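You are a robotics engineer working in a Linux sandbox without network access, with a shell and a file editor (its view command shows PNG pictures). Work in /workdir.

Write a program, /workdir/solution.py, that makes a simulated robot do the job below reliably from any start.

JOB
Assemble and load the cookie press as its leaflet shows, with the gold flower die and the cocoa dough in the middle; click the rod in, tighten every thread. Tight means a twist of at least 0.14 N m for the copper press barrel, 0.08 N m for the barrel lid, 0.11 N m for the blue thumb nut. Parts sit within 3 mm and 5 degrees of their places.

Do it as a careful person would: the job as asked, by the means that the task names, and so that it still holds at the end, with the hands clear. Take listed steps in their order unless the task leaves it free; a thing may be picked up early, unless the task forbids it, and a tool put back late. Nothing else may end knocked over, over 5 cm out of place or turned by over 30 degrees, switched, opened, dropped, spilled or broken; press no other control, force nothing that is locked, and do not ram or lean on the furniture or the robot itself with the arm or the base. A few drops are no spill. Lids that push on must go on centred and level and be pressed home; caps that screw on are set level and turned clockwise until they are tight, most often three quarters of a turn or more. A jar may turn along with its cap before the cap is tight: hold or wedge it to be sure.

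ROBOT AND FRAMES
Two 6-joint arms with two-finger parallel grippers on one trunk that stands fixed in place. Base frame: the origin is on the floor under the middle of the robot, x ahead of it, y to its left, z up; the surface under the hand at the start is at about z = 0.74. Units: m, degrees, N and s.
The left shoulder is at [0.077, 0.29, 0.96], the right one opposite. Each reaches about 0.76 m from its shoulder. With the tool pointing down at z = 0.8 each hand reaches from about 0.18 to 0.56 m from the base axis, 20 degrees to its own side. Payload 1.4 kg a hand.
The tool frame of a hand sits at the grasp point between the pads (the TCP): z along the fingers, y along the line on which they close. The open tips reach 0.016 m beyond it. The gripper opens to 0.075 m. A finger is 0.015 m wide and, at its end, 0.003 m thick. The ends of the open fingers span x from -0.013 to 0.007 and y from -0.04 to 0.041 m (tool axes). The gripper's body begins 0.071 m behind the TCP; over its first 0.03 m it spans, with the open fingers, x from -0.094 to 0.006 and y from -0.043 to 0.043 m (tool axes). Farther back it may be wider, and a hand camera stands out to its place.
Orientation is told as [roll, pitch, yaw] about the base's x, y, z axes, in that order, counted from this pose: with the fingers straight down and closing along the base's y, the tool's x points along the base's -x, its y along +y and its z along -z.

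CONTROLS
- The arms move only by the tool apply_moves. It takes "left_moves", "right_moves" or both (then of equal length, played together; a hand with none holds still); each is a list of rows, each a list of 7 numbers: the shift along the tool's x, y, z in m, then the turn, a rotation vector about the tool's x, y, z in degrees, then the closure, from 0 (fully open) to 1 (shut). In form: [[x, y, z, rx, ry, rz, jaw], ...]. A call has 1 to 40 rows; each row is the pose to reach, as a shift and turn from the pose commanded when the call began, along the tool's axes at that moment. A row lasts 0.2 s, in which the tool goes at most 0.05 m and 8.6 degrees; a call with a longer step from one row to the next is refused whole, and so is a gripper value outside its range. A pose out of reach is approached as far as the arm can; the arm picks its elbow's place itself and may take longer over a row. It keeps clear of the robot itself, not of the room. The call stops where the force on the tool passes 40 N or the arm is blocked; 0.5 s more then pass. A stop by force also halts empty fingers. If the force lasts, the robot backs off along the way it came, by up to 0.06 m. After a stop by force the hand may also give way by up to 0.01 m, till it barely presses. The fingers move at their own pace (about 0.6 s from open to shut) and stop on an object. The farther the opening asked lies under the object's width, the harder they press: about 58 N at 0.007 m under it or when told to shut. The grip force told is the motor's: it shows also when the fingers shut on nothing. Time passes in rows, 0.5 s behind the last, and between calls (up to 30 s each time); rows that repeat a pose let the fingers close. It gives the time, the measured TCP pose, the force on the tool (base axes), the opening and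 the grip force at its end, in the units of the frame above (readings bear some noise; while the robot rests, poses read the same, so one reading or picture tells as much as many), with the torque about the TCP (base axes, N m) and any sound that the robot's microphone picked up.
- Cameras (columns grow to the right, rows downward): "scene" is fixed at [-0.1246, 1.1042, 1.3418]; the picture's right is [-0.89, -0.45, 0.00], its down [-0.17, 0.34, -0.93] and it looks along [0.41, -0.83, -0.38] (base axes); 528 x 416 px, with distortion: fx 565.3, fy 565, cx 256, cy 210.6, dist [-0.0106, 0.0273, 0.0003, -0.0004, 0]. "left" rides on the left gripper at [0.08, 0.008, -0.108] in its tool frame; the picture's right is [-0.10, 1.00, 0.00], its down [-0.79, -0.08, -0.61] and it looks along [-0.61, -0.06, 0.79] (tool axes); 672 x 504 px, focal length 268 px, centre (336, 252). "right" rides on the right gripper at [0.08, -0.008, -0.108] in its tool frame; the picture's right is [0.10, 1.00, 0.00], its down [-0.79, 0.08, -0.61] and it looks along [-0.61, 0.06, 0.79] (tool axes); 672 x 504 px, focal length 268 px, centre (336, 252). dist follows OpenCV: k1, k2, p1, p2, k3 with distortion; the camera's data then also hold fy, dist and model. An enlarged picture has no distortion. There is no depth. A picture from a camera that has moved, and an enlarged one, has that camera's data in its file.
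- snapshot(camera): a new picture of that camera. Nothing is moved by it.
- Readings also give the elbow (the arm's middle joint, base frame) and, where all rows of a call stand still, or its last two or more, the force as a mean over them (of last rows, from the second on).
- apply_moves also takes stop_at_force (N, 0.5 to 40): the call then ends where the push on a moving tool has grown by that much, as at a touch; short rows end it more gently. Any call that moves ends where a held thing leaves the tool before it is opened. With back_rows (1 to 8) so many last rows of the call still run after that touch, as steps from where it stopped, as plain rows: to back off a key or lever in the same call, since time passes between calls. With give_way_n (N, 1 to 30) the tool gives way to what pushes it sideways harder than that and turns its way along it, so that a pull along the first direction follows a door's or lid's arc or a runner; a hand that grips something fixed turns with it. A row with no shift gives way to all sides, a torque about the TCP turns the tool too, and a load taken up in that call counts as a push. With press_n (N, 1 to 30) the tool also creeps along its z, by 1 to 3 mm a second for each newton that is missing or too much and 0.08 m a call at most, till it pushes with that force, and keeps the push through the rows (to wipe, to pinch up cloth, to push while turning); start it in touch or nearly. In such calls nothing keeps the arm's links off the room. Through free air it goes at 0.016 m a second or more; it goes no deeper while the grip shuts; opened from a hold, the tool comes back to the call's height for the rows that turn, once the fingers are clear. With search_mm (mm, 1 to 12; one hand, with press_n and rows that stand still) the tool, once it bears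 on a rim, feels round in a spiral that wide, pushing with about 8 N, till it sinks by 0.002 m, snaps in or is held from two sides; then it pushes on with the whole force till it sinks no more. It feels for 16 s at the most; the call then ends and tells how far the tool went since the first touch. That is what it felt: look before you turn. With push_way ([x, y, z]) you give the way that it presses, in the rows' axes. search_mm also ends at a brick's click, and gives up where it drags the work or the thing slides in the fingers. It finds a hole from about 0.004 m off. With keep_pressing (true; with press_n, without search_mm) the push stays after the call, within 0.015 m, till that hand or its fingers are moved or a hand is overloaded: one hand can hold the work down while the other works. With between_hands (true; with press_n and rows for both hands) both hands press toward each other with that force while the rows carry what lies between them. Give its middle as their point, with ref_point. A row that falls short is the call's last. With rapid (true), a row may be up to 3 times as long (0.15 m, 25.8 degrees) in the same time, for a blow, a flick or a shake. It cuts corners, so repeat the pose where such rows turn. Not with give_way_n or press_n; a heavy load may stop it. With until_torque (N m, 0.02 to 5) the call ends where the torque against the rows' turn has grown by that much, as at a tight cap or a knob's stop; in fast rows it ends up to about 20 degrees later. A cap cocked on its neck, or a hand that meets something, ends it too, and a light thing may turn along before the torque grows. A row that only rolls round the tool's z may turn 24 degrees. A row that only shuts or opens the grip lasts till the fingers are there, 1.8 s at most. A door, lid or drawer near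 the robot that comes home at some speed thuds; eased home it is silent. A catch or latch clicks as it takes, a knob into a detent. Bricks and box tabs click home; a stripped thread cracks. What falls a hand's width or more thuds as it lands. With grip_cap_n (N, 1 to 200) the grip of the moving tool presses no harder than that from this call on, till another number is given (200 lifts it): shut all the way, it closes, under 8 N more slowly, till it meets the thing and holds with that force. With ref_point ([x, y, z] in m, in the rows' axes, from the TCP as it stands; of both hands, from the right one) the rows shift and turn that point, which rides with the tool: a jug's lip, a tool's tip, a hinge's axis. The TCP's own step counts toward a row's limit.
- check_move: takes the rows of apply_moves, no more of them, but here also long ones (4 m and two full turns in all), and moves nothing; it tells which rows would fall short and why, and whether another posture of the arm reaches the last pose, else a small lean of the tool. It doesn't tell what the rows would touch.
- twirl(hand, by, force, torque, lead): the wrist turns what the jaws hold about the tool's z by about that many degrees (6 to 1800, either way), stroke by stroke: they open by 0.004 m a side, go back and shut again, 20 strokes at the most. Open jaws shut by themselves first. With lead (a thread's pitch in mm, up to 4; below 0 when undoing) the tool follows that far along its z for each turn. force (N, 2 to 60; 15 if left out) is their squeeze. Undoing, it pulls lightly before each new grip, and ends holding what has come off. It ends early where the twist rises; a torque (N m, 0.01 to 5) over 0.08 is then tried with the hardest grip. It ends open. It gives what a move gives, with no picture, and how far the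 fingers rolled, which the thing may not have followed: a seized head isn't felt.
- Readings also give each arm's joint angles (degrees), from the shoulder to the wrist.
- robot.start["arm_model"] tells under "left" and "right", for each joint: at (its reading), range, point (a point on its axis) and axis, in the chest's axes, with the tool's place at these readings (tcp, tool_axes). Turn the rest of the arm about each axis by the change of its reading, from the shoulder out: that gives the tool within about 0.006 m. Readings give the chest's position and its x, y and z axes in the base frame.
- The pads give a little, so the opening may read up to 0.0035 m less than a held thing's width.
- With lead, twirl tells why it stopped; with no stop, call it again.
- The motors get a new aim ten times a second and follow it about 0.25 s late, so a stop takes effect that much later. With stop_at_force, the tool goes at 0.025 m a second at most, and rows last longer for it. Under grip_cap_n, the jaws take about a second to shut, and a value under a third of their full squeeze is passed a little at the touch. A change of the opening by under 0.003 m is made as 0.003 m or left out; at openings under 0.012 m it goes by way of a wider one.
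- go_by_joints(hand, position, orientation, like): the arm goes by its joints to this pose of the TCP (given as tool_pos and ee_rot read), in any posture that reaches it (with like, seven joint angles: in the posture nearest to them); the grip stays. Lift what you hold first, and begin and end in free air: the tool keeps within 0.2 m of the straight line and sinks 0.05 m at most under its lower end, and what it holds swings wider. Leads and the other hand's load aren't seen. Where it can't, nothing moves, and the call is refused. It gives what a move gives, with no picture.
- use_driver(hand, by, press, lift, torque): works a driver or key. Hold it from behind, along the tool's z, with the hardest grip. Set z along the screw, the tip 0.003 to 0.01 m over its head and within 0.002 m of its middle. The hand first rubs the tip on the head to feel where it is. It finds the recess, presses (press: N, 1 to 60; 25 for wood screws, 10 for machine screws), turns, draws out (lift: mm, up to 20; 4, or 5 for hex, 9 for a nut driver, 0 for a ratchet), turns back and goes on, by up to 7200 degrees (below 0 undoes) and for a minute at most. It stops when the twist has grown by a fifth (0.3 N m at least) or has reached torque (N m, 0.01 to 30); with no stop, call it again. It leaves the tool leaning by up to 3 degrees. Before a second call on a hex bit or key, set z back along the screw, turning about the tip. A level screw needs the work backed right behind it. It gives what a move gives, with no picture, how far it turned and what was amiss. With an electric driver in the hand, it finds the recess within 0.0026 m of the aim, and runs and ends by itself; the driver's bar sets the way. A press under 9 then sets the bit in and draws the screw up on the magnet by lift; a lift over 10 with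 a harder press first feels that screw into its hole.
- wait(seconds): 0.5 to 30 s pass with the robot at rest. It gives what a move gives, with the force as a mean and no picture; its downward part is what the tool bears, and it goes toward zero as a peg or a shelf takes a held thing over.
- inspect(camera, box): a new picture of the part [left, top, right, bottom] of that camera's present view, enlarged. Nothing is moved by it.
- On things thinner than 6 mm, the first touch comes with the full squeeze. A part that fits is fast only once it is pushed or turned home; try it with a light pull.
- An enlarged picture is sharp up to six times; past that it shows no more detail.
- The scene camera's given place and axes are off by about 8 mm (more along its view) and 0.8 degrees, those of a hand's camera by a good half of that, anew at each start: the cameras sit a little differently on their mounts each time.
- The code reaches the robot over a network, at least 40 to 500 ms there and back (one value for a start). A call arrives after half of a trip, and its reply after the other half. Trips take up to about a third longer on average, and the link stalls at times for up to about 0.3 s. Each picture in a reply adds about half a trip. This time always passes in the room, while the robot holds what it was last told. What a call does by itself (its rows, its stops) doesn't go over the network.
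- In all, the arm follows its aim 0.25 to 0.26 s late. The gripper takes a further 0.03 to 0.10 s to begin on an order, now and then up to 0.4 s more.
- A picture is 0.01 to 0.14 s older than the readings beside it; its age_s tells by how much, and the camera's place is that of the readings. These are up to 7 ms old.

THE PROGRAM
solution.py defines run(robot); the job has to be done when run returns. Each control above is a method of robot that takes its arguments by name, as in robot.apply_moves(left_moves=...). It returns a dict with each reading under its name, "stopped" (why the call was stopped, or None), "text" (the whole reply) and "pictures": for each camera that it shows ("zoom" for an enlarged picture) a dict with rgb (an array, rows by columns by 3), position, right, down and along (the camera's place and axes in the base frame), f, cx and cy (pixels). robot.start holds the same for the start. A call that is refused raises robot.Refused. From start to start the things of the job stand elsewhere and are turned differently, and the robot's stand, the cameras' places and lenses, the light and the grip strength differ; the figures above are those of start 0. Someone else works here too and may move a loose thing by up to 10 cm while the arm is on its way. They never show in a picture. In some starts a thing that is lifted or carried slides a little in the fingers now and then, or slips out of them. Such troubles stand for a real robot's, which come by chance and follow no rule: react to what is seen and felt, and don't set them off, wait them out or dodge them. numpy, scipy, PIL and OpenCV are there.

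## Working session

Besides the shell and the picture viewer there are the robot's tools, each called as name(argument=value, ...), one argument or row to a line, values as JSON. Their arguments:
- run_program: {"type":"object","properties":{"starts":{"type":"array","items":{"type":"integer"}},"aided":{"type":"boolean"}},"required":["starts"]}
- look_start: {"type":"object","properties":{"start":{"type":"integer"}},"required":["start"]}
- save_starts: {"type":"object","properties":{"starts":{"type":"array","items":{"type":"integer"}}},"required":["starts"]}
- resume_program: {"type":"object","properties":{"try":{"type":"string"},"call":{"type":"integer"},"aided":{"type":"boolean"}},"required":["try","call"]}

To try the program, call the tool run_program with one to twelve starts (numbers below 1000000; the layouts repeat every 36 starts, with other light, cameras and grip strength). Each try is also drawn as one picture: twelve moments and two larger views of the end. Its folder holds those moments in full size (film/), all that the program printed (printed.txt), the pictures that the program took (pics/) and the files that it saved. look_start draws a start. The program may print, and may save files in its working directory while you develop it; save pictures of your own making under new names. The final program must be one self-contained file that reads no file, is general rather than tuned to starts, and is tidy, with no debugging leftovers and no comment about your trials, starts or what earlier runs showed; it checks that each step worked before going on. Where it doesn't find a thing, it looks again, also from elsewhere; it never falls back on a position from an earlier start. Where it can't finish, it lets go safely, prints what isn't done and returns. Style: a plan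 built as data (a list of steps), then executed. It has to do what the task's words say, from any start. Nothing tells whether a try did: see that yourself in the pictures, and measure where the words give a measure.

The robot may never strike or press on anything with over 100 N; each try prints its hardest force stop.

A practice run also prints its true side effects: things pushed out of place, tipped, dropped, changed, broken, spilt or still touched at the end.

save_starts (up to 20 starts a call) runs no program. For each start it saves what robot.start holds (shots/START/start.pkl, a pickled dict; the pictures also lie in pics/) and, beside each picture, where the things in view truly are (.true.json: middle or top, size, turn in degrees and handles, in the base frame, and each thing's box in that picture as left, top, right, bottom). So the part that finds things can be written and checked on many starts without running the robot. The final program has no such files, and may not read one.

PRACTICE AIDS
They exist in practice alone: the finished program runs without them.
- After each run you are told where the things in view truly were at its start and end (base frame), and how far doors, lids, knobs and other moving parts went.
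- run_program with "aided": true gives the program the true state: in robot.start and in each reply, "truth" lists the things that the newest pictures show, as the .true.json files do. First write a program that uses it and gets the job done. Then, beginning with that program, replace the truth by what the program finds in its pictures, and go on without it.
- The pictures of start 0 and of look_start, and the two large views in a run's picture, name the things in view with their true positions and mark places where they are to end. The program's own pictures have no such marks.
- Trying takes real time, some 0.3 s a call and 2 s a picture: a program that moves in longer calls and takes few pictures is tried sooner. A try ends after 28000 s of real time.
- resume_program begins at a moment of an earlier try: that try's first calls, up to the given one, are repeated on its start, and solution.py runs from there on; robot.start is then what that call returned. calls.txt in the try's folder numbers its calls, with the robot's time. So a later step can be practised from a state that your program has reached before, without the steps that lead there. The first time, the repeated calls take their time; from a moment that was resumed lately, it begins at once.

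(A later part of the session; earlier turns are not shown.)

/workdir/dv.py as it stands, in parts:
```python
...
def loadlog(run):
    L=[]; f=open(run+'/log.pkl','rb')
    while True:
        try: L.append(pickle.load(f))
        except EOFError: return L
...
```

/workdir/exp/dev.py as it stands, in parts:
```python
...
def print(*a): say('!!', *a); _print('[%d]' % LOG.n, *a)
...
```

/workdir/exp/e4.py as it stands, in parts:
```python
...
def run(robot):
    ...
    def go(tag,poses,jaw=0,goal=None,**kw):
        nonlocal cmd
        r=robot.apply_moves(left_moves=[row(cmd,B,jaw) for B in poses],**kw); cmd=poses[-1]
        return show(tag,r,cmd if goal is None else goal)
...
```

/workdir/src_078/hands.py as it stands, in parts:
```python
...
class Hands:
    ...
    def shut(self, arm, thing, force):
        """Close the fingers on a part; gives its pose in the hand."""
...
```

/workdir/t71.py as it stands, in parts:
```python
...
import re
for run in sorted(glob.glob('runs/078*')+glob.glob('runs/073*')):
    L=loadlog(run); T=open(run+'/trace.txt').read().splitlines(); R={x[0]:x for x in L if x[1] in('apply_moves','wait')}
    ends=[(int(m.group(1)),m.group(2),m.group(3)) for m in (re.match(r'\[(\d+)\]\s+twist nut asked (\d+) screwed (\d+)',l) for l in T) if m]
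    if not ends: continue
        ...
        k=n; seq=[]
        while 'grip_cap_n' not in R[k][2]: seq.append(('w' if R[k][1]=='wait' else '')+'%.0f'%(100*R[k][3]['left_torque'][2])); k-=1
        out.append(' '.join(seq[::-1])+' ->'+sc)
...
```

```bash
cd /workdir && cat > t72.py <<'E'
from dv import *
import re
for run in sorted(glob.glob('runs/078*')+glob.glob('runs/073*')):
    L=loadlog(run); T=open(run+'/trace.txt').read().splitlines(); R={x[0]:x for x in L if x[1] in('apply_moves','wait')}
    ends=[int(m.group(1)) for m in (re.match(r'\[(\d+)\]\s+twist nut asked (\d+) screwed (\d+)',l) for l in T) if m]
    if not ends: continue
    back=[];fwd=[];shut=[]; hz=[]
    for k in range(ends[0],ends[-2]+1):
        if k in R and R[k][2].get('rapid'):
            turn=R[k][2]['left_moves'][-1][5]; (fwd if turn>0 else back).append(R[k][3]['left_torque'][2]); hz.append(R[k][3]['right_torque'][2])
        elif k in R and 'grip_cap_n' in R[k][2]: shut.append(R[k][3]['left_torque'][2])
    top=[k for k in range(ends[-1]-4,ends[-1]) if k in R]
    print(run[5:].replace('start',''),'fwd %.3f back %.3f shut %.3f sd %.3f'%(np.mean(fwd),np.mean(back),np.mean(shut),np.std(fwd)),'holder grip %.1f w %.1f'%(R[ends[-1]][3]['right_grasp_force'],1000*R[ends[-1]][3]['right_width']),
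      'holder tz %.2f -> %.2f'%(np.mean(hz),np.mean([R[k][3]['right_torque'][2] for k in top])),'worker %.2f'%np.mean([R[k][3]['left_torque'][2] for k in top]))
E
python3 t72.py; grep -n "def hand_axes" -A6 src/geom.py; ls exp
```

```text
073_24 fwd 0.041 back -0.028 shut 0.005 sd 0.029 holder grip 58.4 w 8.8 holder tz -0.02 -> -0.11 worker 0.18
073_25 fwd 0.050 back -0.035 shut 0.009 sd 0.021 holder grip 60.3 w 8.8 holder tz -0.01 -> -0.11 worker 0.18
073_26 fwd 0.050 back -0.030 shut -0.008 sd 0.018 holder grip 56.4 w 8.6 holder tz -0.03 -> -0.15 worker 0.21
073_27 fwd 0.026 back -0.050 shut -0.001 sd 0.046 holder grip 59.6 w 8.7 holder tz -0.03 -> -0.11 worker 0.20
073_29 fwd 0.038 back -0.028 shut -0.001 sd 0.021 holder grip 58.2 w 8.5 holder tz -0.01 -> -0.14 worker 0.17
073_30 fwd 0.047 back -0.043 shut -0.009 sd 0.019 holder grip 57.0 w 8.9 holder tz -0.03 -> -0.15 worker 0.21
078_31 fwd 0.042 back -0.036 shut 0.003 sd 0.024 holder grip 50.7 w 8.8 holder tz -0.03 -> -0.12 worker 0.18
078_32 fwd 0.023 back nan shut 0.005 sd 0.035 holder grip 57.3 w 8.4 holder tz -0.03 -> -0.14 worker 0.20
078_33 fwd 0.064 back -0.043 shut -0.027 sd 0.020 holder grip 57.1 w 8.7 holder tz -0.00 -> -0.09 worker 0.19
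078_35 fwd 0.085 back -0.038 shut -0.001 sd 0.048 holder grip 51.2 w 8.7 holder tz -0.03 -> -0.13 worker 0.17
078_37 fwd 0.049 back -0.022 shut -0.004 sd 0.019 holder grip 59.9 w 8.8 holder tz -0.02 -> -0.11 worker 0.16
078_38 fwd 0.066 back -0.034 shut -0.009 sd 0.059 holder grip 57.8 w 8.6 holder tz -0.02 -> -0.10 worker 0.15
078_39 fwd 0.042 back -0.030 shut -0.010 sd 0.024 holder grip 52.0 w 8.8 holder tz -0.02 -> -0.16 worker 0.20
84:def hand_axes(yaw, pitch=0.0, roll=0.0):
85-    """Tool axes, fingers down, then rolled, pitched and yawed (degrees)."""
86-    return Rotation.from_euler("xyz", [roll, pitch, yaw], degrees=True).as_matrix() @ FINGERS_DOWN
87-
88-
89-def rpy(axes):
90-    return Rotation.from_matrix(axes @ FINGERS_DOWN).as_euler("xyz", degrees=True)
c1.py
c2.py
c3.py
c4.py
c5.py
c6.py
clib.py
common.py
dev.py
e2.py
e3.py
e4.py
e5.py
full.py
g1.py
h1.py
m1.py
m10.py
m11.py
m12.py
m13.py
m14.py
m15.py
m16.py
m17.py
m18.py
m19.py
m2.py
m20.py
m21.py
m22.py
m23.py
m24.py
m25.py
m26.py
m27.py
m28.py
m3.py
m4.py
m5.py
m6.py
m7.py
m8.py
m9.py
p1.py
p2.py
r9.py
s1.py
numpy/_core/fromnumeric.py:3860: RuntimeWarning: Mean of empty slice.
  return _methods._mean(a, axis=axis, dtype=dtype,
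numpy/_core/_methods.py:144: RuntimeWarning: invalid value encountered in scalar divide
  ret = ret.dtype.type(ret / rcount)
```

```bash
cd /workdir && wc -l src/*.py && cat src/job.py
```

```text
   294 src/arm.py
   281 src/edges.py
   164 src/eyes.py
   168 src/geom.py
   244 src/hands.py
   464 src/job.py
    94 src/parts.py
   200 src/planner.py
    38 src/shapes.py
   101 src/sight.py
   217 src/world.py
  2265 total


PLAN = [
    ("survey", "table"),
    ("stand", "foot"),
    ("insert", "die"),
    ("insert", "barrel"),
    ("screw", "barrel"),
    ("insert", "honey"),
    ("insert", "cocoa"),
    ("insert", "honey"),
    ("insert", "piston"),
    ("insert", "rod"),
    ("click", "rod"),
    ("insert", "lid"),
    ("screw", "lid"),
    ("align", "rod"),
    ("insert", "handle"),
    ("insert", "nut"),
    ("screw", "nut"),
    ("leave", "press"),
]
ATTEMPTS = 6
DOUGH_BED, DOUGH_STEP = 0.02, 0.0294
PALM_POINT, TAP_OPENING = np.array([-0.06, 0, -0.0645]), 0.038
ROD_LENGTH, TAP_FROM, TAP_STROKE, TAP_STEP = 0.094, 0.07, 0.09, 0.0005
SECOND_TRIES = np.array([(0.3, 0), (1.2, 0), (-0.7, 0), (2, 0), (0.6, 0.8), (0.6, -0.8), (-1.5, 0)]) * 0.0013


class Job:
    """The steps of the plan. Each can be begun again after trouble."""

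    def __init__(self, robot):
        self.world = World(robot)
        self.eyes, self.planner, self.hands = Eyes(self.world), Planner(self.world), Hands(self.world)
        self.worker, self.foot, self.part, self.levels = None, None, None, {}

    def do(self, action, name):
        trouble = self.part = None
        for _ in range(ATTEMPTS):
            if self.world.heard("crash"):
                raise Trouble("something has broken")
            try:
                if trouble:
                    self.recover(trouble)
                return getattr(self, action)(name)
            except (Trouble, self.world.robot.Refused) as error:
                print(f"{action} {name}: {error}")
                trouble = error
        raise trouble

    def loose(self, name):
        """The part of that name that is still to be put into the press."""
        self.part = self.part or next(thing for thing in self.world.things if thing.name == name and thing not in self.world.pressed)
        return self.part

    def survey(self, _):
        pictures = []
        for arm in self.world.arms:
            if arm.mount is arm.told_mount and not arm.find_mount(arm.adopt(self.world.robot.start["pictures"][arm.side])):
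                arm.find_mount(arm.picture())
        for arm in self.world.arms[::-1]:
            pictures += self.eyes.look_round(arm, SURVEY[arm.side])
        missing = self.eyes.take_stock(pictures)
        if missing:
            for arm in self.world.arms[::-1]:
                pictures += self.eyes.look_round(arm, np.array(SURVEY[arm.side]) + [10, -3, 6, -6, 0, -20])
            missing = self.eyes.take_stock(pictures)
        if missing:
            raise Trouble("not found: " + ", ".join(missing))

    def carrier(self, thing):
        return next((arm for arm in self.world.arms if arm.held is thing), None)

    def put_aside(self, thing, move):
        if not np.isfinite(move.cost):
            raise Trouble(f"neither hand can get at the {thing.name}")
        self.hands.take(thing, move)
        self.hands.set_down(move.arm, move.end)

    def stand(self, name):
        """Put the foot where one hand can work from above and the other reach in from the side."""
        world, planner = self.world, self.planner
        self.foot, world.pressed = world.named(name), []
        self.worker, in_the_way = planner.choose_site()
        for thing in in_the_way:
            anywhere = [(np.zeros(len(PARTS[thing.name].grasps)), PARTS[thing.name].grasps)] * 2
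            self.put_aside(thing, planner.detour(thing, self.worker, anywhere))
        if np.linalg.norm((self.foot.T[:3, 3] - planner.site)[:2]) > 0.012:
            ends = planner.each_arm(planner.handling, self.foot, pose(planner.site))
            move = planner.best_move(self.foot, planner.each_arm(planner.handling, self.foot, self.foot.T), ends)
            if not np.isfinite(move.cost):
                self.put_aside(self.foot, planner.detour(self.foot, self.worker, ends))
                move = planner.best_move(self.foot, planner.each_arm(planner.handling, self.foot, self.foot.T), ends)
            self.put_aside(self.foot, move)
        world.pressed = [self.foot]

    def entries(self, thing):
        """Poses in which a part can go into the press; the handle has to fit the square, and leave the rod free to be held."""
        entry = pose(apply(self.foot.T, PARTS[thing.name].entry * UP))
        if thing.name != "handle":
            return entry @ TURNS
        ends = spun(entry, azimuth(self.world.named("rod").T[:3, 0]) + np.arange(0, 360, 90))
        costs = np.array([self.planner.hold(self.worker, self.foot.T[:3, 3], azimuth(end[:3, 0]))[0] for end in ends[:2]])
        return ends[np.tile(costs <= costs.min() + 1, 2)]

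    def fetch(self, thing):
        """Take a part in a grasp in which it can go into the press, by way of a free spot if that is easier."""
        planner = self.planner
        ends = planner.each_arm(planner.fitting, thing, self.entries(thing))
        for last in (False, True):
            move = planner.best_move(thing, planner.each_arm(planner.handling, thing, thing.T), ends)
            aside = Move(np.inf) if last or move.cost < 7 or thing.name == "rod" else planner.detour(thing, self.worker, ends)
            if np.isfinite(move.cost) and move.cost <= aside.cost:
                return self.hands.take(thing, move)
            self.put_aside(thing, aside)

    def line_up(self, arm, thing):
        """Look at the press past the held part. Gives the part's poses at its entry and where it is let go."""
        world, hands, part = self.world, self.hands, PARTS[thing.name]
        ends = self.entries(thing)
        over = max(world.top() - ends[0, 2, 3], 0) + 0.008
        tools = ends @ inv(thing.grip)
        costs = self.planner.awkwardness(arm, tools, over, arm.width, [thing] + world.pressed)
        ahead, aside, higher = part.view
        views = np.array([[shifted(tool, (over + up * higher) * UP + ahead * np.cross(tool[:3, 1], UP) + side * aside * tool[:3, 1])
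                           for up in (1, 0) for side in (1, -1)] for tool in tools])
        costs = costs[:, None] + 0.3 * self.planner.awkwardness(arm, views, 0, arm.width, [thing] + world.pressed) + [0, 0, 2, 2]
        if not np.isfinite(costs.min()):
            raise Trouble(f"the {thing.name} cannot be put in as it is held")
        best = np.unravel_index(costs.argmin(), costs.shape)
        hands.approach(arm, views[best], 0)
        hands.feel(arm)
        hands.spot(arm, self.foot, least=0.3)
        axes, target = ends[best[0], :3, :3], self.foot
        if thing.name in ("rod", "lid", "handle", "nut"):
            target = world.named("piston" if thing.name == "rod" else "rod")
            hands.spot(arm, target, LEANING, 0.25)
        if thing.name == "handle":
            self.read_square(arm, target)
            axes = rot(UP * wrap(angle_about(UP, axes[:, 0], target.T[:3, 0]), math.pi / 2)) @ axes
        level = apply(inv(target.T), self.foot.T[:3, 3])[2]
        entry = pose(apply(target.T, (level + max(part.entry, 0.21 * (thing.name == "lid"))) * UP), axes)
        entry[2, 3] = self.foot.T[2, 3] + part.entry
        base = self.foot if thing.name == "lid" else target
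        end = pose([*apply(base.T, (part.release[0] + (base is target) * level) * UP)[:2], self.foot.T[2, 3] + part.release[0]], axes)
        arm.slide(shifted(entry, over * UP) @ inv(thing.grip), speed=0.012)
        return entry, end

    def read_square(self, arm, rod):
        """Measure how the square on the rod is turned."""
        picture = self.hands.close_up(arm, Thing("square", rod.T, [SQUARE]), 0.012)
        spread = [0.0003] * 3 + [0.002, 0.002, 0.2]
        fits = [self.world.find(picture, rod, spread, guess=rod.T @ turn, count=1, only=[SQUARE]) for turn in TURNS[:6]]
        fit = max(filter(None, fits), key=lambda fit: fit.support, default=None)
        if fit:
            rod.T = pose(rod.T[:3, 3], fit.T[:3, :3])

    def insert(self, name):
        """Put a part into the press."""
        world, hands, part = self.world, self.hands, PARTS[name]
< truncated lines 215-234 >
...ands.rise(arm, world.top() + 0.008 - world.pose_of(thing)[2, 3])
        else:
            raise Trouble(f"the {name} does not go in")
        hands.let_go(arm, 0.03 if name == "piston" else min(part.opening + 0.006, 0.075))
        thing.T = pose([*end[:2, 3], self.foot.T[2, 3] + self.rest_height(thing)], end[:3, :3])
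        lowest = apply(arm.tool, [0, 0, 0.016])[2]
        hands.rise(arm, max(world.top(), thing.corners()[:, 2].max()) + 0.012 - lowest)
        if not (self.in_place(thing, arm) or name == "die" and self.prod(thing)):
            raise Lost(thing, "in its place")

    def entered(self, arm):
        """Whether the held part is far enough in to be let go. The foot's mouth is shallow, so there it has to look centred too."""
        name, shallow = arm.held.name, arm.held.name in ("die", "barrel")
        if shallow:
            self.hands.sight(arm)
        at = (self.world.pose_of(arm.held) - self.foot.T)[:3, 3]
        if at[2] < PARTS[name].release[1] and not (shallow and np.linalg.norm(at[:2]) > 0.002):
            return True
        return name in THREADS and self.caught(arm)

    def prod(self, die):
        """Push down, with the tips of the shut fingers, a die that hangs aslant in the foot. Tells whether it is in place then."""
        world, hands, arm = self.world, self.hands, self.worker
        if not world.on_press(die.middle(), 0.005):
            return False
        tools = TURNS @ top_grasps(PARTS["die"].rest, [0])[0]
        tool = tools[self.planner.awkwardness(arm, pose(self.foot.T[:3, 3]) @ tools, 0.03, 0, [die, self.foot]).argmin()]
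        hands.approach(arm, shifted(tool, self.foot.T[:3, 3]), 0.03, 0.001)
        hands.spot(arm, self.foot, least=0.3)
        arm.slide(shifted(tool, self.foot.T[:3, 3] + 0.022 * UP), within=0.0015)
        arm.slide(shifted(tool, self.foot.T[:3, 3]), speed=0.003)
        hands.rise(arm, 0.03)
        return self.in_place(die)

    def caught(self, arm):
        """Try with a light lift whether the held part's thread has taken, so that the press comes along; if so, set it back."""
        world, hands, foot = self.world, self.hands, self.foot
        low, before = world.pose_of(arm.held), arm.tool
        hands.rise(arm, 0.012)
        lifted = arm.tool
        if arm.held.name == "barrel":
            arm.slide(shifted(lifted, self.planner.free_way(arm, foot, 0.028)))
        picture = hands.close_up(arm, foot, 0.02)
        fits = [hands.find_press(picture, T, NEARBY * [0.8, 0.8, 0.6, 3, 3, 1]) for T in (foot.T, arm.tool @ inv(before) @ foot.T)]
        left, carried = [fit.merit if fit else 0 for fit in fits]
        arm.slide(lifted)
        if carried < max(left, 0.3):
            return False
        hands.lower(arm, world.pose_of(arm.held), shifted(low, -0.005 * UP), 0.003)
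        return True

    def rest_height(self, thing):
        return PARTS[thing.name].rest or DOUGH_BED + DOUGH_STEP * sum(PARTS[other.name].force is None for other in self.world.pressed)

    def peer(self, aside, turn):
        """Bring the working hand's camera over the press, at a distance from its axis."""
        arm, axis = self.worker, self.foot.T[:3, 3] * [1, 1, 0]
        yaws = azimuth(axis - arm.base) + turn + np.arange(-30, 31, 15)
        tools = np.array([pose(axis + (0.08 - aside) * heading(yaw) + (self.world.top() + 0.035) * UP, hand_axes(yaw, -lean))
                          for yaw in yaws for lean in (0, 15, 30)])
        costs = self.planner.awkwardness(arm, tools, 0, 0.075)
        if np.isfinite(costs.min()):
            self.hands.approach(arm, tools[costs.argmin()], 0, 0.075)
        return arm

    def in_place(self, thing, arm=None):
        """Look, if need be from several sides, whether a part lies where it should in the press; if so it belongs to it from now on."""
        world, brittle, before = self.world, PARTS[thing.name].force is None, thing.T
        world.pressed.append(thing)
        height = self.rest_height(thing) - DOUGH_STEP * brittle
        thing.T = upright(before, apply(self.foot.T, height * UP))
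        views = [(0.012, 0), (0.012, 60), (0.012, -60)] if brittle else [(0.07, 0), (0.07, 70), (0.05, -70)]
        for view in ([None] if arm and not brittle else []) + views:
            eye = self.peer(*view) if view else arm
            try:
                self.hands.spot(eye, self.foot, least=0.3)
                self.hands.spot(eye, thing, PERCHED, 0.35)
            except Lost:
                continue
            at = inv(self.foot.T) @ thing.T
            if abs(at[2, 3] - height) < (0.008 if brittle else 0.0045) and np.linalg.norm(at[:2, 3]) < 0.004 and tilt(at) < (9 if brittle else 4.5):
                return True
        world.pressed.remove(thing)
        return False

    def click(self, name):
        """Tap the rod home with the palm, from a little nearer each time; a lasting push would crush the dough."""
        world, hands, arm = self.world, self.hands, self.worker
        rod = world.named(name)
        if not world.heard("snap"):
            tools = pose(apply(rod.T, ROD_LENGTH * UP)) @ TURNS @ pose(axes=FINGERS_DOWN) @ pose(-PALM_POINT)
            costs = self.planner.awkwardness(arm, tools, TAP_FROM, TAP_OPENING, world.pressed)
            if not np.isfinite(costs.min()):
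                raise Trouble("the hand cannot get over the rod")
            hands.approach(arm, tools[costs.argmin()], TAP_FROM, TAP_OPENING)
            hands.spot(arm, self.foot, least=0.3)
            hands.spot(arm, rod, PERCHED, 0.3)
            touch = pose([*apply(rod.T, ROD_LENGTH * UP)[:2], self.foot.T[2, 3] + PARTS[name].rest + ROD_LENGTH], tools[costs.argmin(), :3, :3])
            arm.slide(shifted(touch, TAP_FROM * UP) @ pose(-PALM_POINT), within=0.0015, point=PALM_POINT, rise=1)
            arm.relax()
            for _ in range(50):
                arm.flick(TAP_STROKE, TAP_STEP)
                if arm.stopped or world.heard("snap") or world.heard("crash"):
                    break
            hands.rise(arm, touch[2, 3] + TAP_STROKE - apply(arm.tool, PALM_POINT)[2])
        if not world.heard("snap"):
            raise Trouble("the rod did not click")
        rod.T = shifted(rod.T, -0.002 * UP)

    def align(self, name):
        """Turn the rod, if need be, so that the handle can lie across the way by which the other hand will come to hold it."""
        world, hands, planner, rod = self.world, self.hands, self.planner, self.world.named(name)
        for _ in range(3):
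            arm = self.peer(0.07, 0)
            hands.spot(arm, self.foot, least=0.3)
            hands.spot(arm, rod, LEANING, 0.25)
            self.read_square(arm, rod)
            axis, yaw = self.foot.T[:3, 3], azimuth(rod.T[:3, 0])
            least, hold = planner.hold(arm, axis)
            if hold is None:
                raise Trouble("the other hand cannot reach the rod")
            if min(planner.hold(arm, axis, yaw + turn)[0] for turn in (0, 90)) < least + 1.3:
                return
            turn = wrap(azimuth(hold[:3, 2]) - yaw, 90)
            middle = np.mean(planner.sweep(arm, world.named("nut"), axis + PARTS["nut"].rest * UP))
            start, end = spun(pose(axis), [middle - turn / 2, middle + turn / 2]) @ top_grasps(0.175, [0])[0]
            hands.approach(arm, start, 0.048, PARTS[name].opening)
            arm.slide(start, within=0.0012, point=PAD)
            hands.shut(arm, rod, 20)
            arm.slide(end, speed=0.02)
            arm.set_jaw(PARTS[name].opening)
            rod.T = spun(rod.T, [turn])[0]
            hands.rise(arm, 0.048)
        raise Trouble("the rod does not turn")

    def hold_rod(self):
        """Take hold of the rod under the handle with the other hand, so that it cannot turn with the nut."""
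        world, hands, rod = self.world, self.hands, self.world.named("rod")
        holder = world.other(self.worker)
        tool = self.planner.hold(self.worker, self.foot.T[:3, 3], azimuth(world.named("handle").T[:3, 0]))[1]
        if tool is None:
            raise Trouble("the other hand cannot reach the rod")
        hold = shifted(tool, -self.foot.T[:3, 3])
        hands.approach(holder, tool @ pose([0, 0, -0.06]), 0, PARTS["rod"].opening)
        for back, spread in ((0.025, 1.3 * ON_TABLE), (0, NEARBY)):
            hands.spot(holder, self.foot, spread, 0.3)
            holder.slide(shifted(hold, self.foot.T[:3, 3]) @ pose([0, 0, -back]), within=0.001 + back / 10, point=PAD)
        holder.anchored = True
        hands.shut(holder, rod, FULL_GRIP)
        return holder.q

    def release_rod(self):
        holder = self.world.other(self.worker)
        if holder.anchored:
            holder.set_jaw(PARTS["rod"].opening)
            holder.slide(holder.tool @ pose([0, 0, -0.06]))
            holder.anchored = False

    def screw(self, name):
        """Run a part down its thread stroke by stroke and tighten it, pushing so that the foot cannot turn along."""
        world, hands, arm = self.world, self.hands, self.worker
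        thing, part, thread = world.named(name), PARTS[name], THREADS[name]
        other = self.hold_rod() if name == "nut" else None
        yaws = self.planner.sweep(arm, thing, thing.T[:3, 3], other)
        if len(yaws) < 8:
            raise Trouble(f"there is no room to turn the {name}")
        grasps = spun(np.eye(4), yaws) @ thread.grasp
        tools = pose(thing.T[:3, 3] + 0.026 * UP) @ grasps
        best = self.planner.awkwardness(arm, tools, 0, part.opening, world.pressed).argmin()
        above, grasp = tools[best], grasps[best]
        hands.approach(arm, above, 0, part.opening)
        self.levels.setdefault(name, self.level(arm, thing))
        arm.slide(pose(thing.T[:3, 3]) @ grasp)
        sweep, stiff, tight = yaws[0] - yaws[-1], False, False
        while not tight:
            left = 360 * thread.turns - 40 - thing.screwed
            if left < -400:
                raise Trouble(f"the {name} does not get tight")
            if left > 20 and not stiff:
                stroke = min(left, sweep)
                grip = hands.turn_to(arm, thing, yaws[0] - (sweep - stroke) / 2)
                angles = np.linspace(0, stroke, int(stroke / (45 if thread.push else 110)) + 2)[1:]
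                stiff = hands.twist(arm, thing, grip, angles, thread.push, 0.6 * thread.twist) is not None
            else:
                stroke = min(70, sweep)
                grip = hands.turn_to(arm, thing, yaws[0] - (sweep - stroke) / 2)
                twist = hands.twist(arm, thing, grip, np.arange(5, stroke + 1, 5), 1.3 * thread.push, thread.twist)
                stiff, tight = False, twist is not None and twist > thread.twist
            arm.set_jaw(part.opening)
        hands.rise(arm, above[2, 3] - arm.tool[2, 3])
        arm.slide(above, speed=0.02)
        self.release_rod()
        if self.levels[name] - self.level(arm, thing) < part.rest - thread.seat - 0.0025:
            raise Trouble(f"the {name} is not screwed home")
        thing.T = self.foot.T @ pose(thread.seat * UP)
        if name != "nut":
            self.foot.body.append((thing.body[0][0], pose(thread.seat * UP)))
            world.things.remove(thing)
            world.pressed.remove(thing)

    def level(self, arm, thing):
        """Measure how high a part sits on the press."""
        self.hands.spot(arm, self.foot, least=0.3)
        self.hands.spot(arm, thing, PERCHED, 0.3)
        return (inv(self.foot.T) @ thing.T)[2, 3]

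    def leave(self, _):
        for arm in self.world.arms:
            self.world.park(arm)

    def recover(self, trouble):
        """Get the hands clear, put down what cannot be used as it is held, and look for what is lost."""
        world, hands = self.world, self.hands
        lost = trouble.thing if isinstance(trouble, Lost) else None
        for arm in sorted(world.arms, key=lambda arm: arm.anchored):
            if arm.anchored:
                self.release_rod()
                continue
            if arm.held and not hands.holds(arm):
                lost = arm.held
                hands.let_go(arm, PARTS[lost.name].opening)
            elif not arm.held and arm.jaw > 0.99:
                arm.set_jaw(min(arm.width + 0.016, 0.075))
            low = min(apply(arm.tool, [0, 0, 0.016])[2], arm.held.corners(world.pose_of(arm.held))[:, 2].min() if arm.held else 9)
            near = world.pressed and np.linalg.norm((arm.tool - self.foot.T)[:2, 3]) < 0.07
            if low < (world.top() + 0.008 if near else TABLE + 0.05):
                hands.rise(arm, (world.top() + 0.012 if near else TABLE + 0.055) - low)
        for arm in world.arms:
            if arm.held is lost is not None:
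                self.release_unseen(arm)
            elif arm.held and not lost and arm.held.name != "rod":
                self.put_back(arm)
        if lost:
            self.find_again(lost)

    def release_unseen(self, arm):
        """Open the fingers on a brittle part that no longer shows between them, low over a free spot in case it is still there."""
        thing, last = arm.held, self.world.pose_of(arm.held)
        try:
            self.put_back(arm)
        except Lost:
            thing.T = last
        if arm.held:
            self.hands.let_go(arm, PARTS[thing.name].opening)

    def put_back(self, arm):
        thing = arm.held
        lies = np.array([T @ turn for T in self.planner.lies(thing, self.worker) for turn in TURNS])
        costs = self.planner.awkwardness(arm, lies @ inv(thing.grip), PARTS[thing.name].rise, opening_for(thing)) if len(lies) else [np.inf]
        if np.isfinite(min(costs)):
            self.hands.set_down(arm, lies[np.argmin(costs)])

    def find_again(self, thing):
        world = self.world
        if thing in world.pressed:
            self.eyes.look_for(self.foot)
        elif thing is self.part and world.on_press(thing.middle(), 0.07) and self.in_place(thing):
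            return
        elif thing.name == "rod":
            holder = world.named("rod holder")
            if self.eyes.look_for(holder):
                thing.T = shifted(holder.T, 0.008 * UP)
        elif not self.eyes.look_for(thing) and not world.on_press(thing.middle()):
            raise Lost(thing, "to be seen anywhere")

    def give_up(self):
        """Leave nothing in the hands, and the hands clear."""
        for step in (lambda: self.recover(Trouble()), lambda: self.leave(None)):
            try:
                step()
            except (Trouble, self.world.robot.Refused) as error:
                print(f"while letting go: {error}")


def run(robot):
    job = Job(robot)
    for count, (action, name) in enumerate(PLAN):
        try:
            job.do(action, name)
        except (Trouble, robot.Refused) as error:
            job.give_up()
            print(f"Stopped, as {error}. Not done: " + ", ".join(" ".join(step) for step in PLAN[count:]))
            return
    print("The cookie press is assembled and loaded.")
```

```bash
cd /workdir && cat src/hands.py
```

```text
ON_TABLE = np.array([0.004, 0.004, 0.002, 0.004, 0.004, 0.004])
NEARBY = np.array([0.0015, 0.0015, 0.0015, 0.004, 0.004, 0.004])
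UNDER_HAND = np.array([0.0015, 0.0015, 0.0006, 0.001, 0.001, 0.001])
PERCHED = np.array([0.002, 0.002, 0.003, 0.03, 0.03, 0.004])
LEANING = np.array([0.0015, 0.0015, 0.001, 0.015, 0.015, 0.3])
IN_HAND = np.array([0.002, 0.0006, 0.002, 0.012, 0.03, 0.01])
SLIPPED = np.array([0.008, 0.002, 0.008, 0.03, 0.15, 0.03])
PAD = np.array([0, 0, 0.012])


def upright(T, position):
    return pose(position, rot(swing(T[:3, 2], UP)) @ T[:3, :3])


def tilt(T):
    return math.degrees(math.acos(min(T[2, 2], 1)))


class Hands:
    """Looking closely, taking, carrying, setting down and turning."""

    def __init__(self, world):
        self.world = world

    def close_up(self, arm, thing, margin):
        corners = thing.corners(self.world.pose_of(thing))
        return arm.picture(corners + margin * unit(corners - corners.mean(0)))

    def spot(self, arm, thing, spread=ON_TABLE, least=0.4):
        """Measure where a thing stands. A lying barrel is also tried end for end."""
        guesses, fits = [thing.T], []
        if thing.name == "handle" or tilt(thing.T) > 45:
            spread = np.r_[spread[:5], 12 * spread[5]]
        if tilt(thing.T) > 45:
            guesses.append(turned(thing.T, math.pi * UP, thing.middle()))
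        for wider in (1, 2.5):
            picture = self.close_up(arm, thing, 2.5 * wider * spread[0])
            fits += [self.world.find(picture, thing, spread * [wider, wider, 1, 1, 1, 1], guess=guess) for guess in guesses]
            fit = best_of(fits)
            if fit and fit.support > 0.6:
                break
        if fit is None or fit.support < least:
            raise Lost(thing, "where it was")
        if thing.name == "foot":
            # From afar a picture tells the distance less well than the table's height does.
            sight = fit.T[:3, 3] - picture.T[:3, 3]
            fit.T[:3, 3] += (TABLE - fit.T[2, 3]) * sight / sight[2] / (1 + 0.12 / (sight @ sight))
        self.world.move(thing, fit.T)

    def holds(self, arm):
        return arm.spans(PARTS[arm.held.name].width, 0.006)

    def feel(self, arm, margin=0.008):
        """Measure how the held part lies in the fingers; gives the picture. Only that tells whether a brittle one is still there."""
        thing, brittle = arm.held, PARTS[arm.held.name].force is None
        if not self.holds(arm):
            raise Lost(thing, "in the fingers")
        picture = self.close_up(arm, thing, margin)
        fit = self.world.find(picture, thing, IN_HAND, arm.tool[:3, :3])
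        if fit is None or fit.support < 0.5:
            fit = best_of([fit, self.world.find(picture, thing, SLIPPED, arm.tool[:3, :3], count=8)])
        near = fit and np.linalg.norm(thing.middle(fit.T) - thing.middle()) < 0.016
        if fit and fit.support > (0.25 if near else 1 if brittle else 0.6):
            thing.grip = inv(arm.tool) @ fit.T
        elif brittle:
            raise Lost(thing, "in the fingers")
        if thing.name == "rod":
            self.feel_rod(arm, picture)
        return picture

    def feel_rod(self, arm, picture):
        """Note if the held rod has slid down. Its shaft looks the same then, so only its top is matched."""
        world, rod, axes = self.world, arm.held, arm.tool[:3, :3]

        def best(drops):
            guesses = [world.pose_of(rod) @ pose(-drop * UP) @ turn for drop in drops for turn in TURNS[:6]]
            return best_of(world.find(picture, rod, IN_HAND * [1, 1, 1, 0.3, 0.3, 1], axes, T, 2, (SQUARE, STUD)) for T in guesses)

        stays = best([0])
        least = max(stays.merit + 0.1 if stays else 0, 0.65)
        slid = best(np.arange(0.006, 0.043, 0.006)) if least < 0.85 else None
        if slid and slid.merit > least:
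            rod.grip = inv(arm.tool) @ (world.find(picture, rod, IN_HAND, axes, slid.T, 1) or slid).T

    def find_press(self, picture, T, spread):
        """Fit the press with its foot near T. Through a held barrel, the holes of the die show better than anything else."""
        world, press = self.world, self.world.press()
        fits = [world.find(picture, press, spread, guess=T, count=2)]
        if picture.arm.held.name == "barrel":
            press.body = [(HOLES, pose(PARTS["die"].rest * UP))]
            fits += [world.find(picture, press, [*spread[:5], 0.2], guess=T @ turn, count=1) for turn in TURNS[:4]]
        return best_of(fit for fit in fits if fit and fit.seen > 0.03)

    def sight(self, arm):
        """Measure the held part and the press under it in one picture. Gives how far the press is from where it was thought.

        Under the nut there shows little but the handle, whose play makes it no guide."""
        foot = self.world.pressed[0]
        fit = self.find_press(self.feel(arm, 0.018), foot.T, UNDER_HAND)
        if fit and fit.support < 0.25 and fit.seen > 0.1:
            raise Lost(foot, "under the hand")
        if fit is None or fit.support < 0.55 or arm.held.name == "nut":
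            return np.zeros(3)
        level = (arm.held.T - foot.T)[2, 3] * UP
        shift = apply(fit.T, level) - apply(foot.T, level)
        self.world.move(foot, shifted(foot.T, shift))
        return shift

    def approach(self, arm, goal, rise, opening=None):
        """Go to a pose that much above the goal, with the other hand out of the way."""
        if not self.world.other(arm).anchored:
            self.world.park(self.world.other(arm))
        if opening:
            arm.open_on_the_way(opening)
        self.world.travel(arm, shifted(goal, rise * UP))

    def rise(self, arm, height):
        """Go straight up, or as steeply as the arm's reach allows."""
        inward = unit((arm.base - arm.tool[:3, 3]) * [1, 1, 0])
        goals = np.array([shifted(arm.tool, height * (up * UP + back * inward))
                          for up, back in ((1, 0), (0.8, 0), (1, 0.15), (1, 0.3), (1, -0.3), (1, 0.6), (1, 1), (0.5, 0))])
        arm.slide(goals[np.argmax(np.minimum(arm.chain.solve(goals)[1], 0.015))], speed=0.012)

    def shut(self, arm, thing, force):
        """Close the fingers on a part; gives its pose in the hand."""
        part = PARTS[thing.name]
        if force:
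            arm.set_jaw(0, force)
        else:
            arm.pinch(part.width)
        if not (arm.spans(part.width, 0.004) or arm.rest().spans(part.width, 0.004)):
            arm.set_jaw(opening_for(thing))
            raise Lost(thing, "between the fingers")
        grip = inv(arm.tool) @ thing.T
        return shifted(grip, [0, -apply(grip, apply(inv(grip), PAD) * UP)[1], 0])

    def take(self, thing, move):
        """Take a part and lift it clear."""
        arm, part = move.arm, PARTS[thing.name]
        self.approach(arm, move.start @ move.grasp, part.rise, opening_for(thing))
        planned = inv(thing.T) @ move.start
        for spread in (ON_TABLE, NEARBY):
            before = thing.T
            try:
                self.spot(arm, thing, np.maximum(spread, PERCHED) if self.world.on_press(thing.middle()) else spread)
            except Lost:
                if spread is ON_TABLE:
                    raise
            if gap(before, thing.T)[1] > 25:
                raise Trouble(f"the {thing.name} lies the other way round")
            arm.slide(thing.T @ planned @ move.grasp, within=0.0009, point=PAD)
        thing.T = thing.T @ planned
        thing.grip, arm.held = self.shut(arm, thing, part.force), thing
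        self.rise(arm, part.rise)
        height = self.world.pose_of(thing)[2, 3]
        self.feel(arm)
        sunk = height - self.world.pose_of(thing)[2, 3]
        if sunk > 0.008:
            self.rise(arm, sunk)

    def bring(self, arm, T, within=None):
        """Take the held part straight to a pose."""
        arm.slide(T @ inv(arm.held.grip), within, arm.held.grip[:3, 3])

    def lower(self, arm, start, end, step):
        """Take the held part down in steps, until it bears on something. Joints that hardly have to move are left alone."""
        thing, forces = arm.held, [arm.force[2]]
        offset = arm.q - arm.line(start @ inv(thing.grip))[-1]
        for share in np.linspace(0, 1, int((start[2, 3] - end[2, 3]) / step + 0.5) + 1)[1:]:
            goal = between(start, end, share)
            q = arm.line(goal @ inv(thing.grip))[-1] + offset
            arm.follow([np.where(np.abs(q - arm.q) > SLACK, q, arm.q)], 0.003, learn=False)
            arm.expect_free()
            height = self.world.pose_of(thing)[2, 3]
            lag, felt = height - goal[2, 3], arm.force[2] - np.median(forces)
            if lag > 0.007 or height < start[2, 3] - 0.002 and (lag > 0.004 or lag + felt / 1000 > 0.0045):
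                break
            forces.append(arm.force[2])
        arm.relax()

    def let_go(self, arm, opening):
        thing = arm.held
        self.world.pose_of(thing)
        arm.set_jaw(opening)
        arm.held = thing.grip = None

    def set_down(self, arm, T):
        """Put the held part on the table."""
        thing, part = arm.held, PARTS[arm.held.name]
        self.approach(arm, T @ inv(thing.grip), part.rise)
        if part.force:
            self.feel(arm)
        self.bring(arm, shifted(T, 0.006 * UP), 0.002)
        self.lower(arm, shifted(T, 0.006 * UP), shifted(T, -0.009 * UP), 0.003)
        self.let_go(arm, part.opening)
        thing.T = pose([*thing.T[:2, 3], T[2, 3]], T[:3, :3])
        self.rise(arm, part.rise)
        self.spot(arm, thing)

    def turn_to(self, arm, thing, yaw):
        """Swing the open hand round a part on the press to a yaw, and shut it there. Gives the part's pose in the hand."""
        grasp, point = THREADS[thing.name].grasp, thing.T[:3, 3]
        outward = azimuth(point - arm.base)
        now = outward + wrap(rpy(arm.tool[:3, :3])[2] - outward, 360)
        if abs(now - yaw) > 5:
            path = spun(pose(point), np.linspace(now, yaw, int(abs(now - yaw) / 3) + 2)[1:]) @ grasp
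            arm.follow(arm.chain.solve(path)[0], 0.06, steady=True, rapid=True)
            arm.expect_free()
        self.spot(arm, thing, NEARBY, 0.3)
        thing.T = spun(pose(thing.T[:3, 3]), [yaw])[0]
        arm.slide(thing.T @ grasp, within=0.0012, point=PAD)
        return self.shut(arm, thing, THREADS[thing.name].force)

    def twist(self, arm, thing, grip, angles, push, limit):
        """Turn a part clockwise to each of the angles, pushing the harder the more it resists.

        Gives the twist if that passed the limit or the press began to shift, else None."""
        start, pitch = thing.T, THREADS[thing.name].pitch

        def path(a, b):
            angles = np.linspace(a, b, int(abs(b - a) / 3) + 2)[1:]
            parts = [shifted(T, -pitch * angle / 360 * UP) for T, angle in zip(spun(start, -angles), angles)]
            return arm.chain.solve(np.array(parts) @ inv(grip))[0]

        gone, twist, ended = 0.0, 0.0, False
        if push:
            arm.follow(path(0, 0), 0.02, steady=True, push=push)
        for angle in angles:
            push = min(push * (1.15 if twist > 0.6 * limit else 1), 26)
            arm.follow(path(gone, angle), 0.03 if push else 0.05, steady=True, push=push, rapid=not push)
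            arm.expect_free()
            gone, twist, now = angle, arm.torque[2], arm.tool @ grip
            if twist > limit:
                twist = (twist + arm.rest().torque[2]) / 2
            ended = twist > limit or np.linalg.norm((now - start)[:2, 3]) > 0.005 or tilt(now) > 3
            if ended:
                break
        gone -= wrap(math.degrees(angle_about(UP, start[:3, 0], now[:3, 0])) + gone, 360)
        if push or ended:
            arm.follow(path(gone, gone), 0.02, steady=True, push=push / 2)
        thing.T, thing.screwed = shifted(start, -pitch * gone / 360 * UP), thing.screwed + gone
        return twist if ended else None
```

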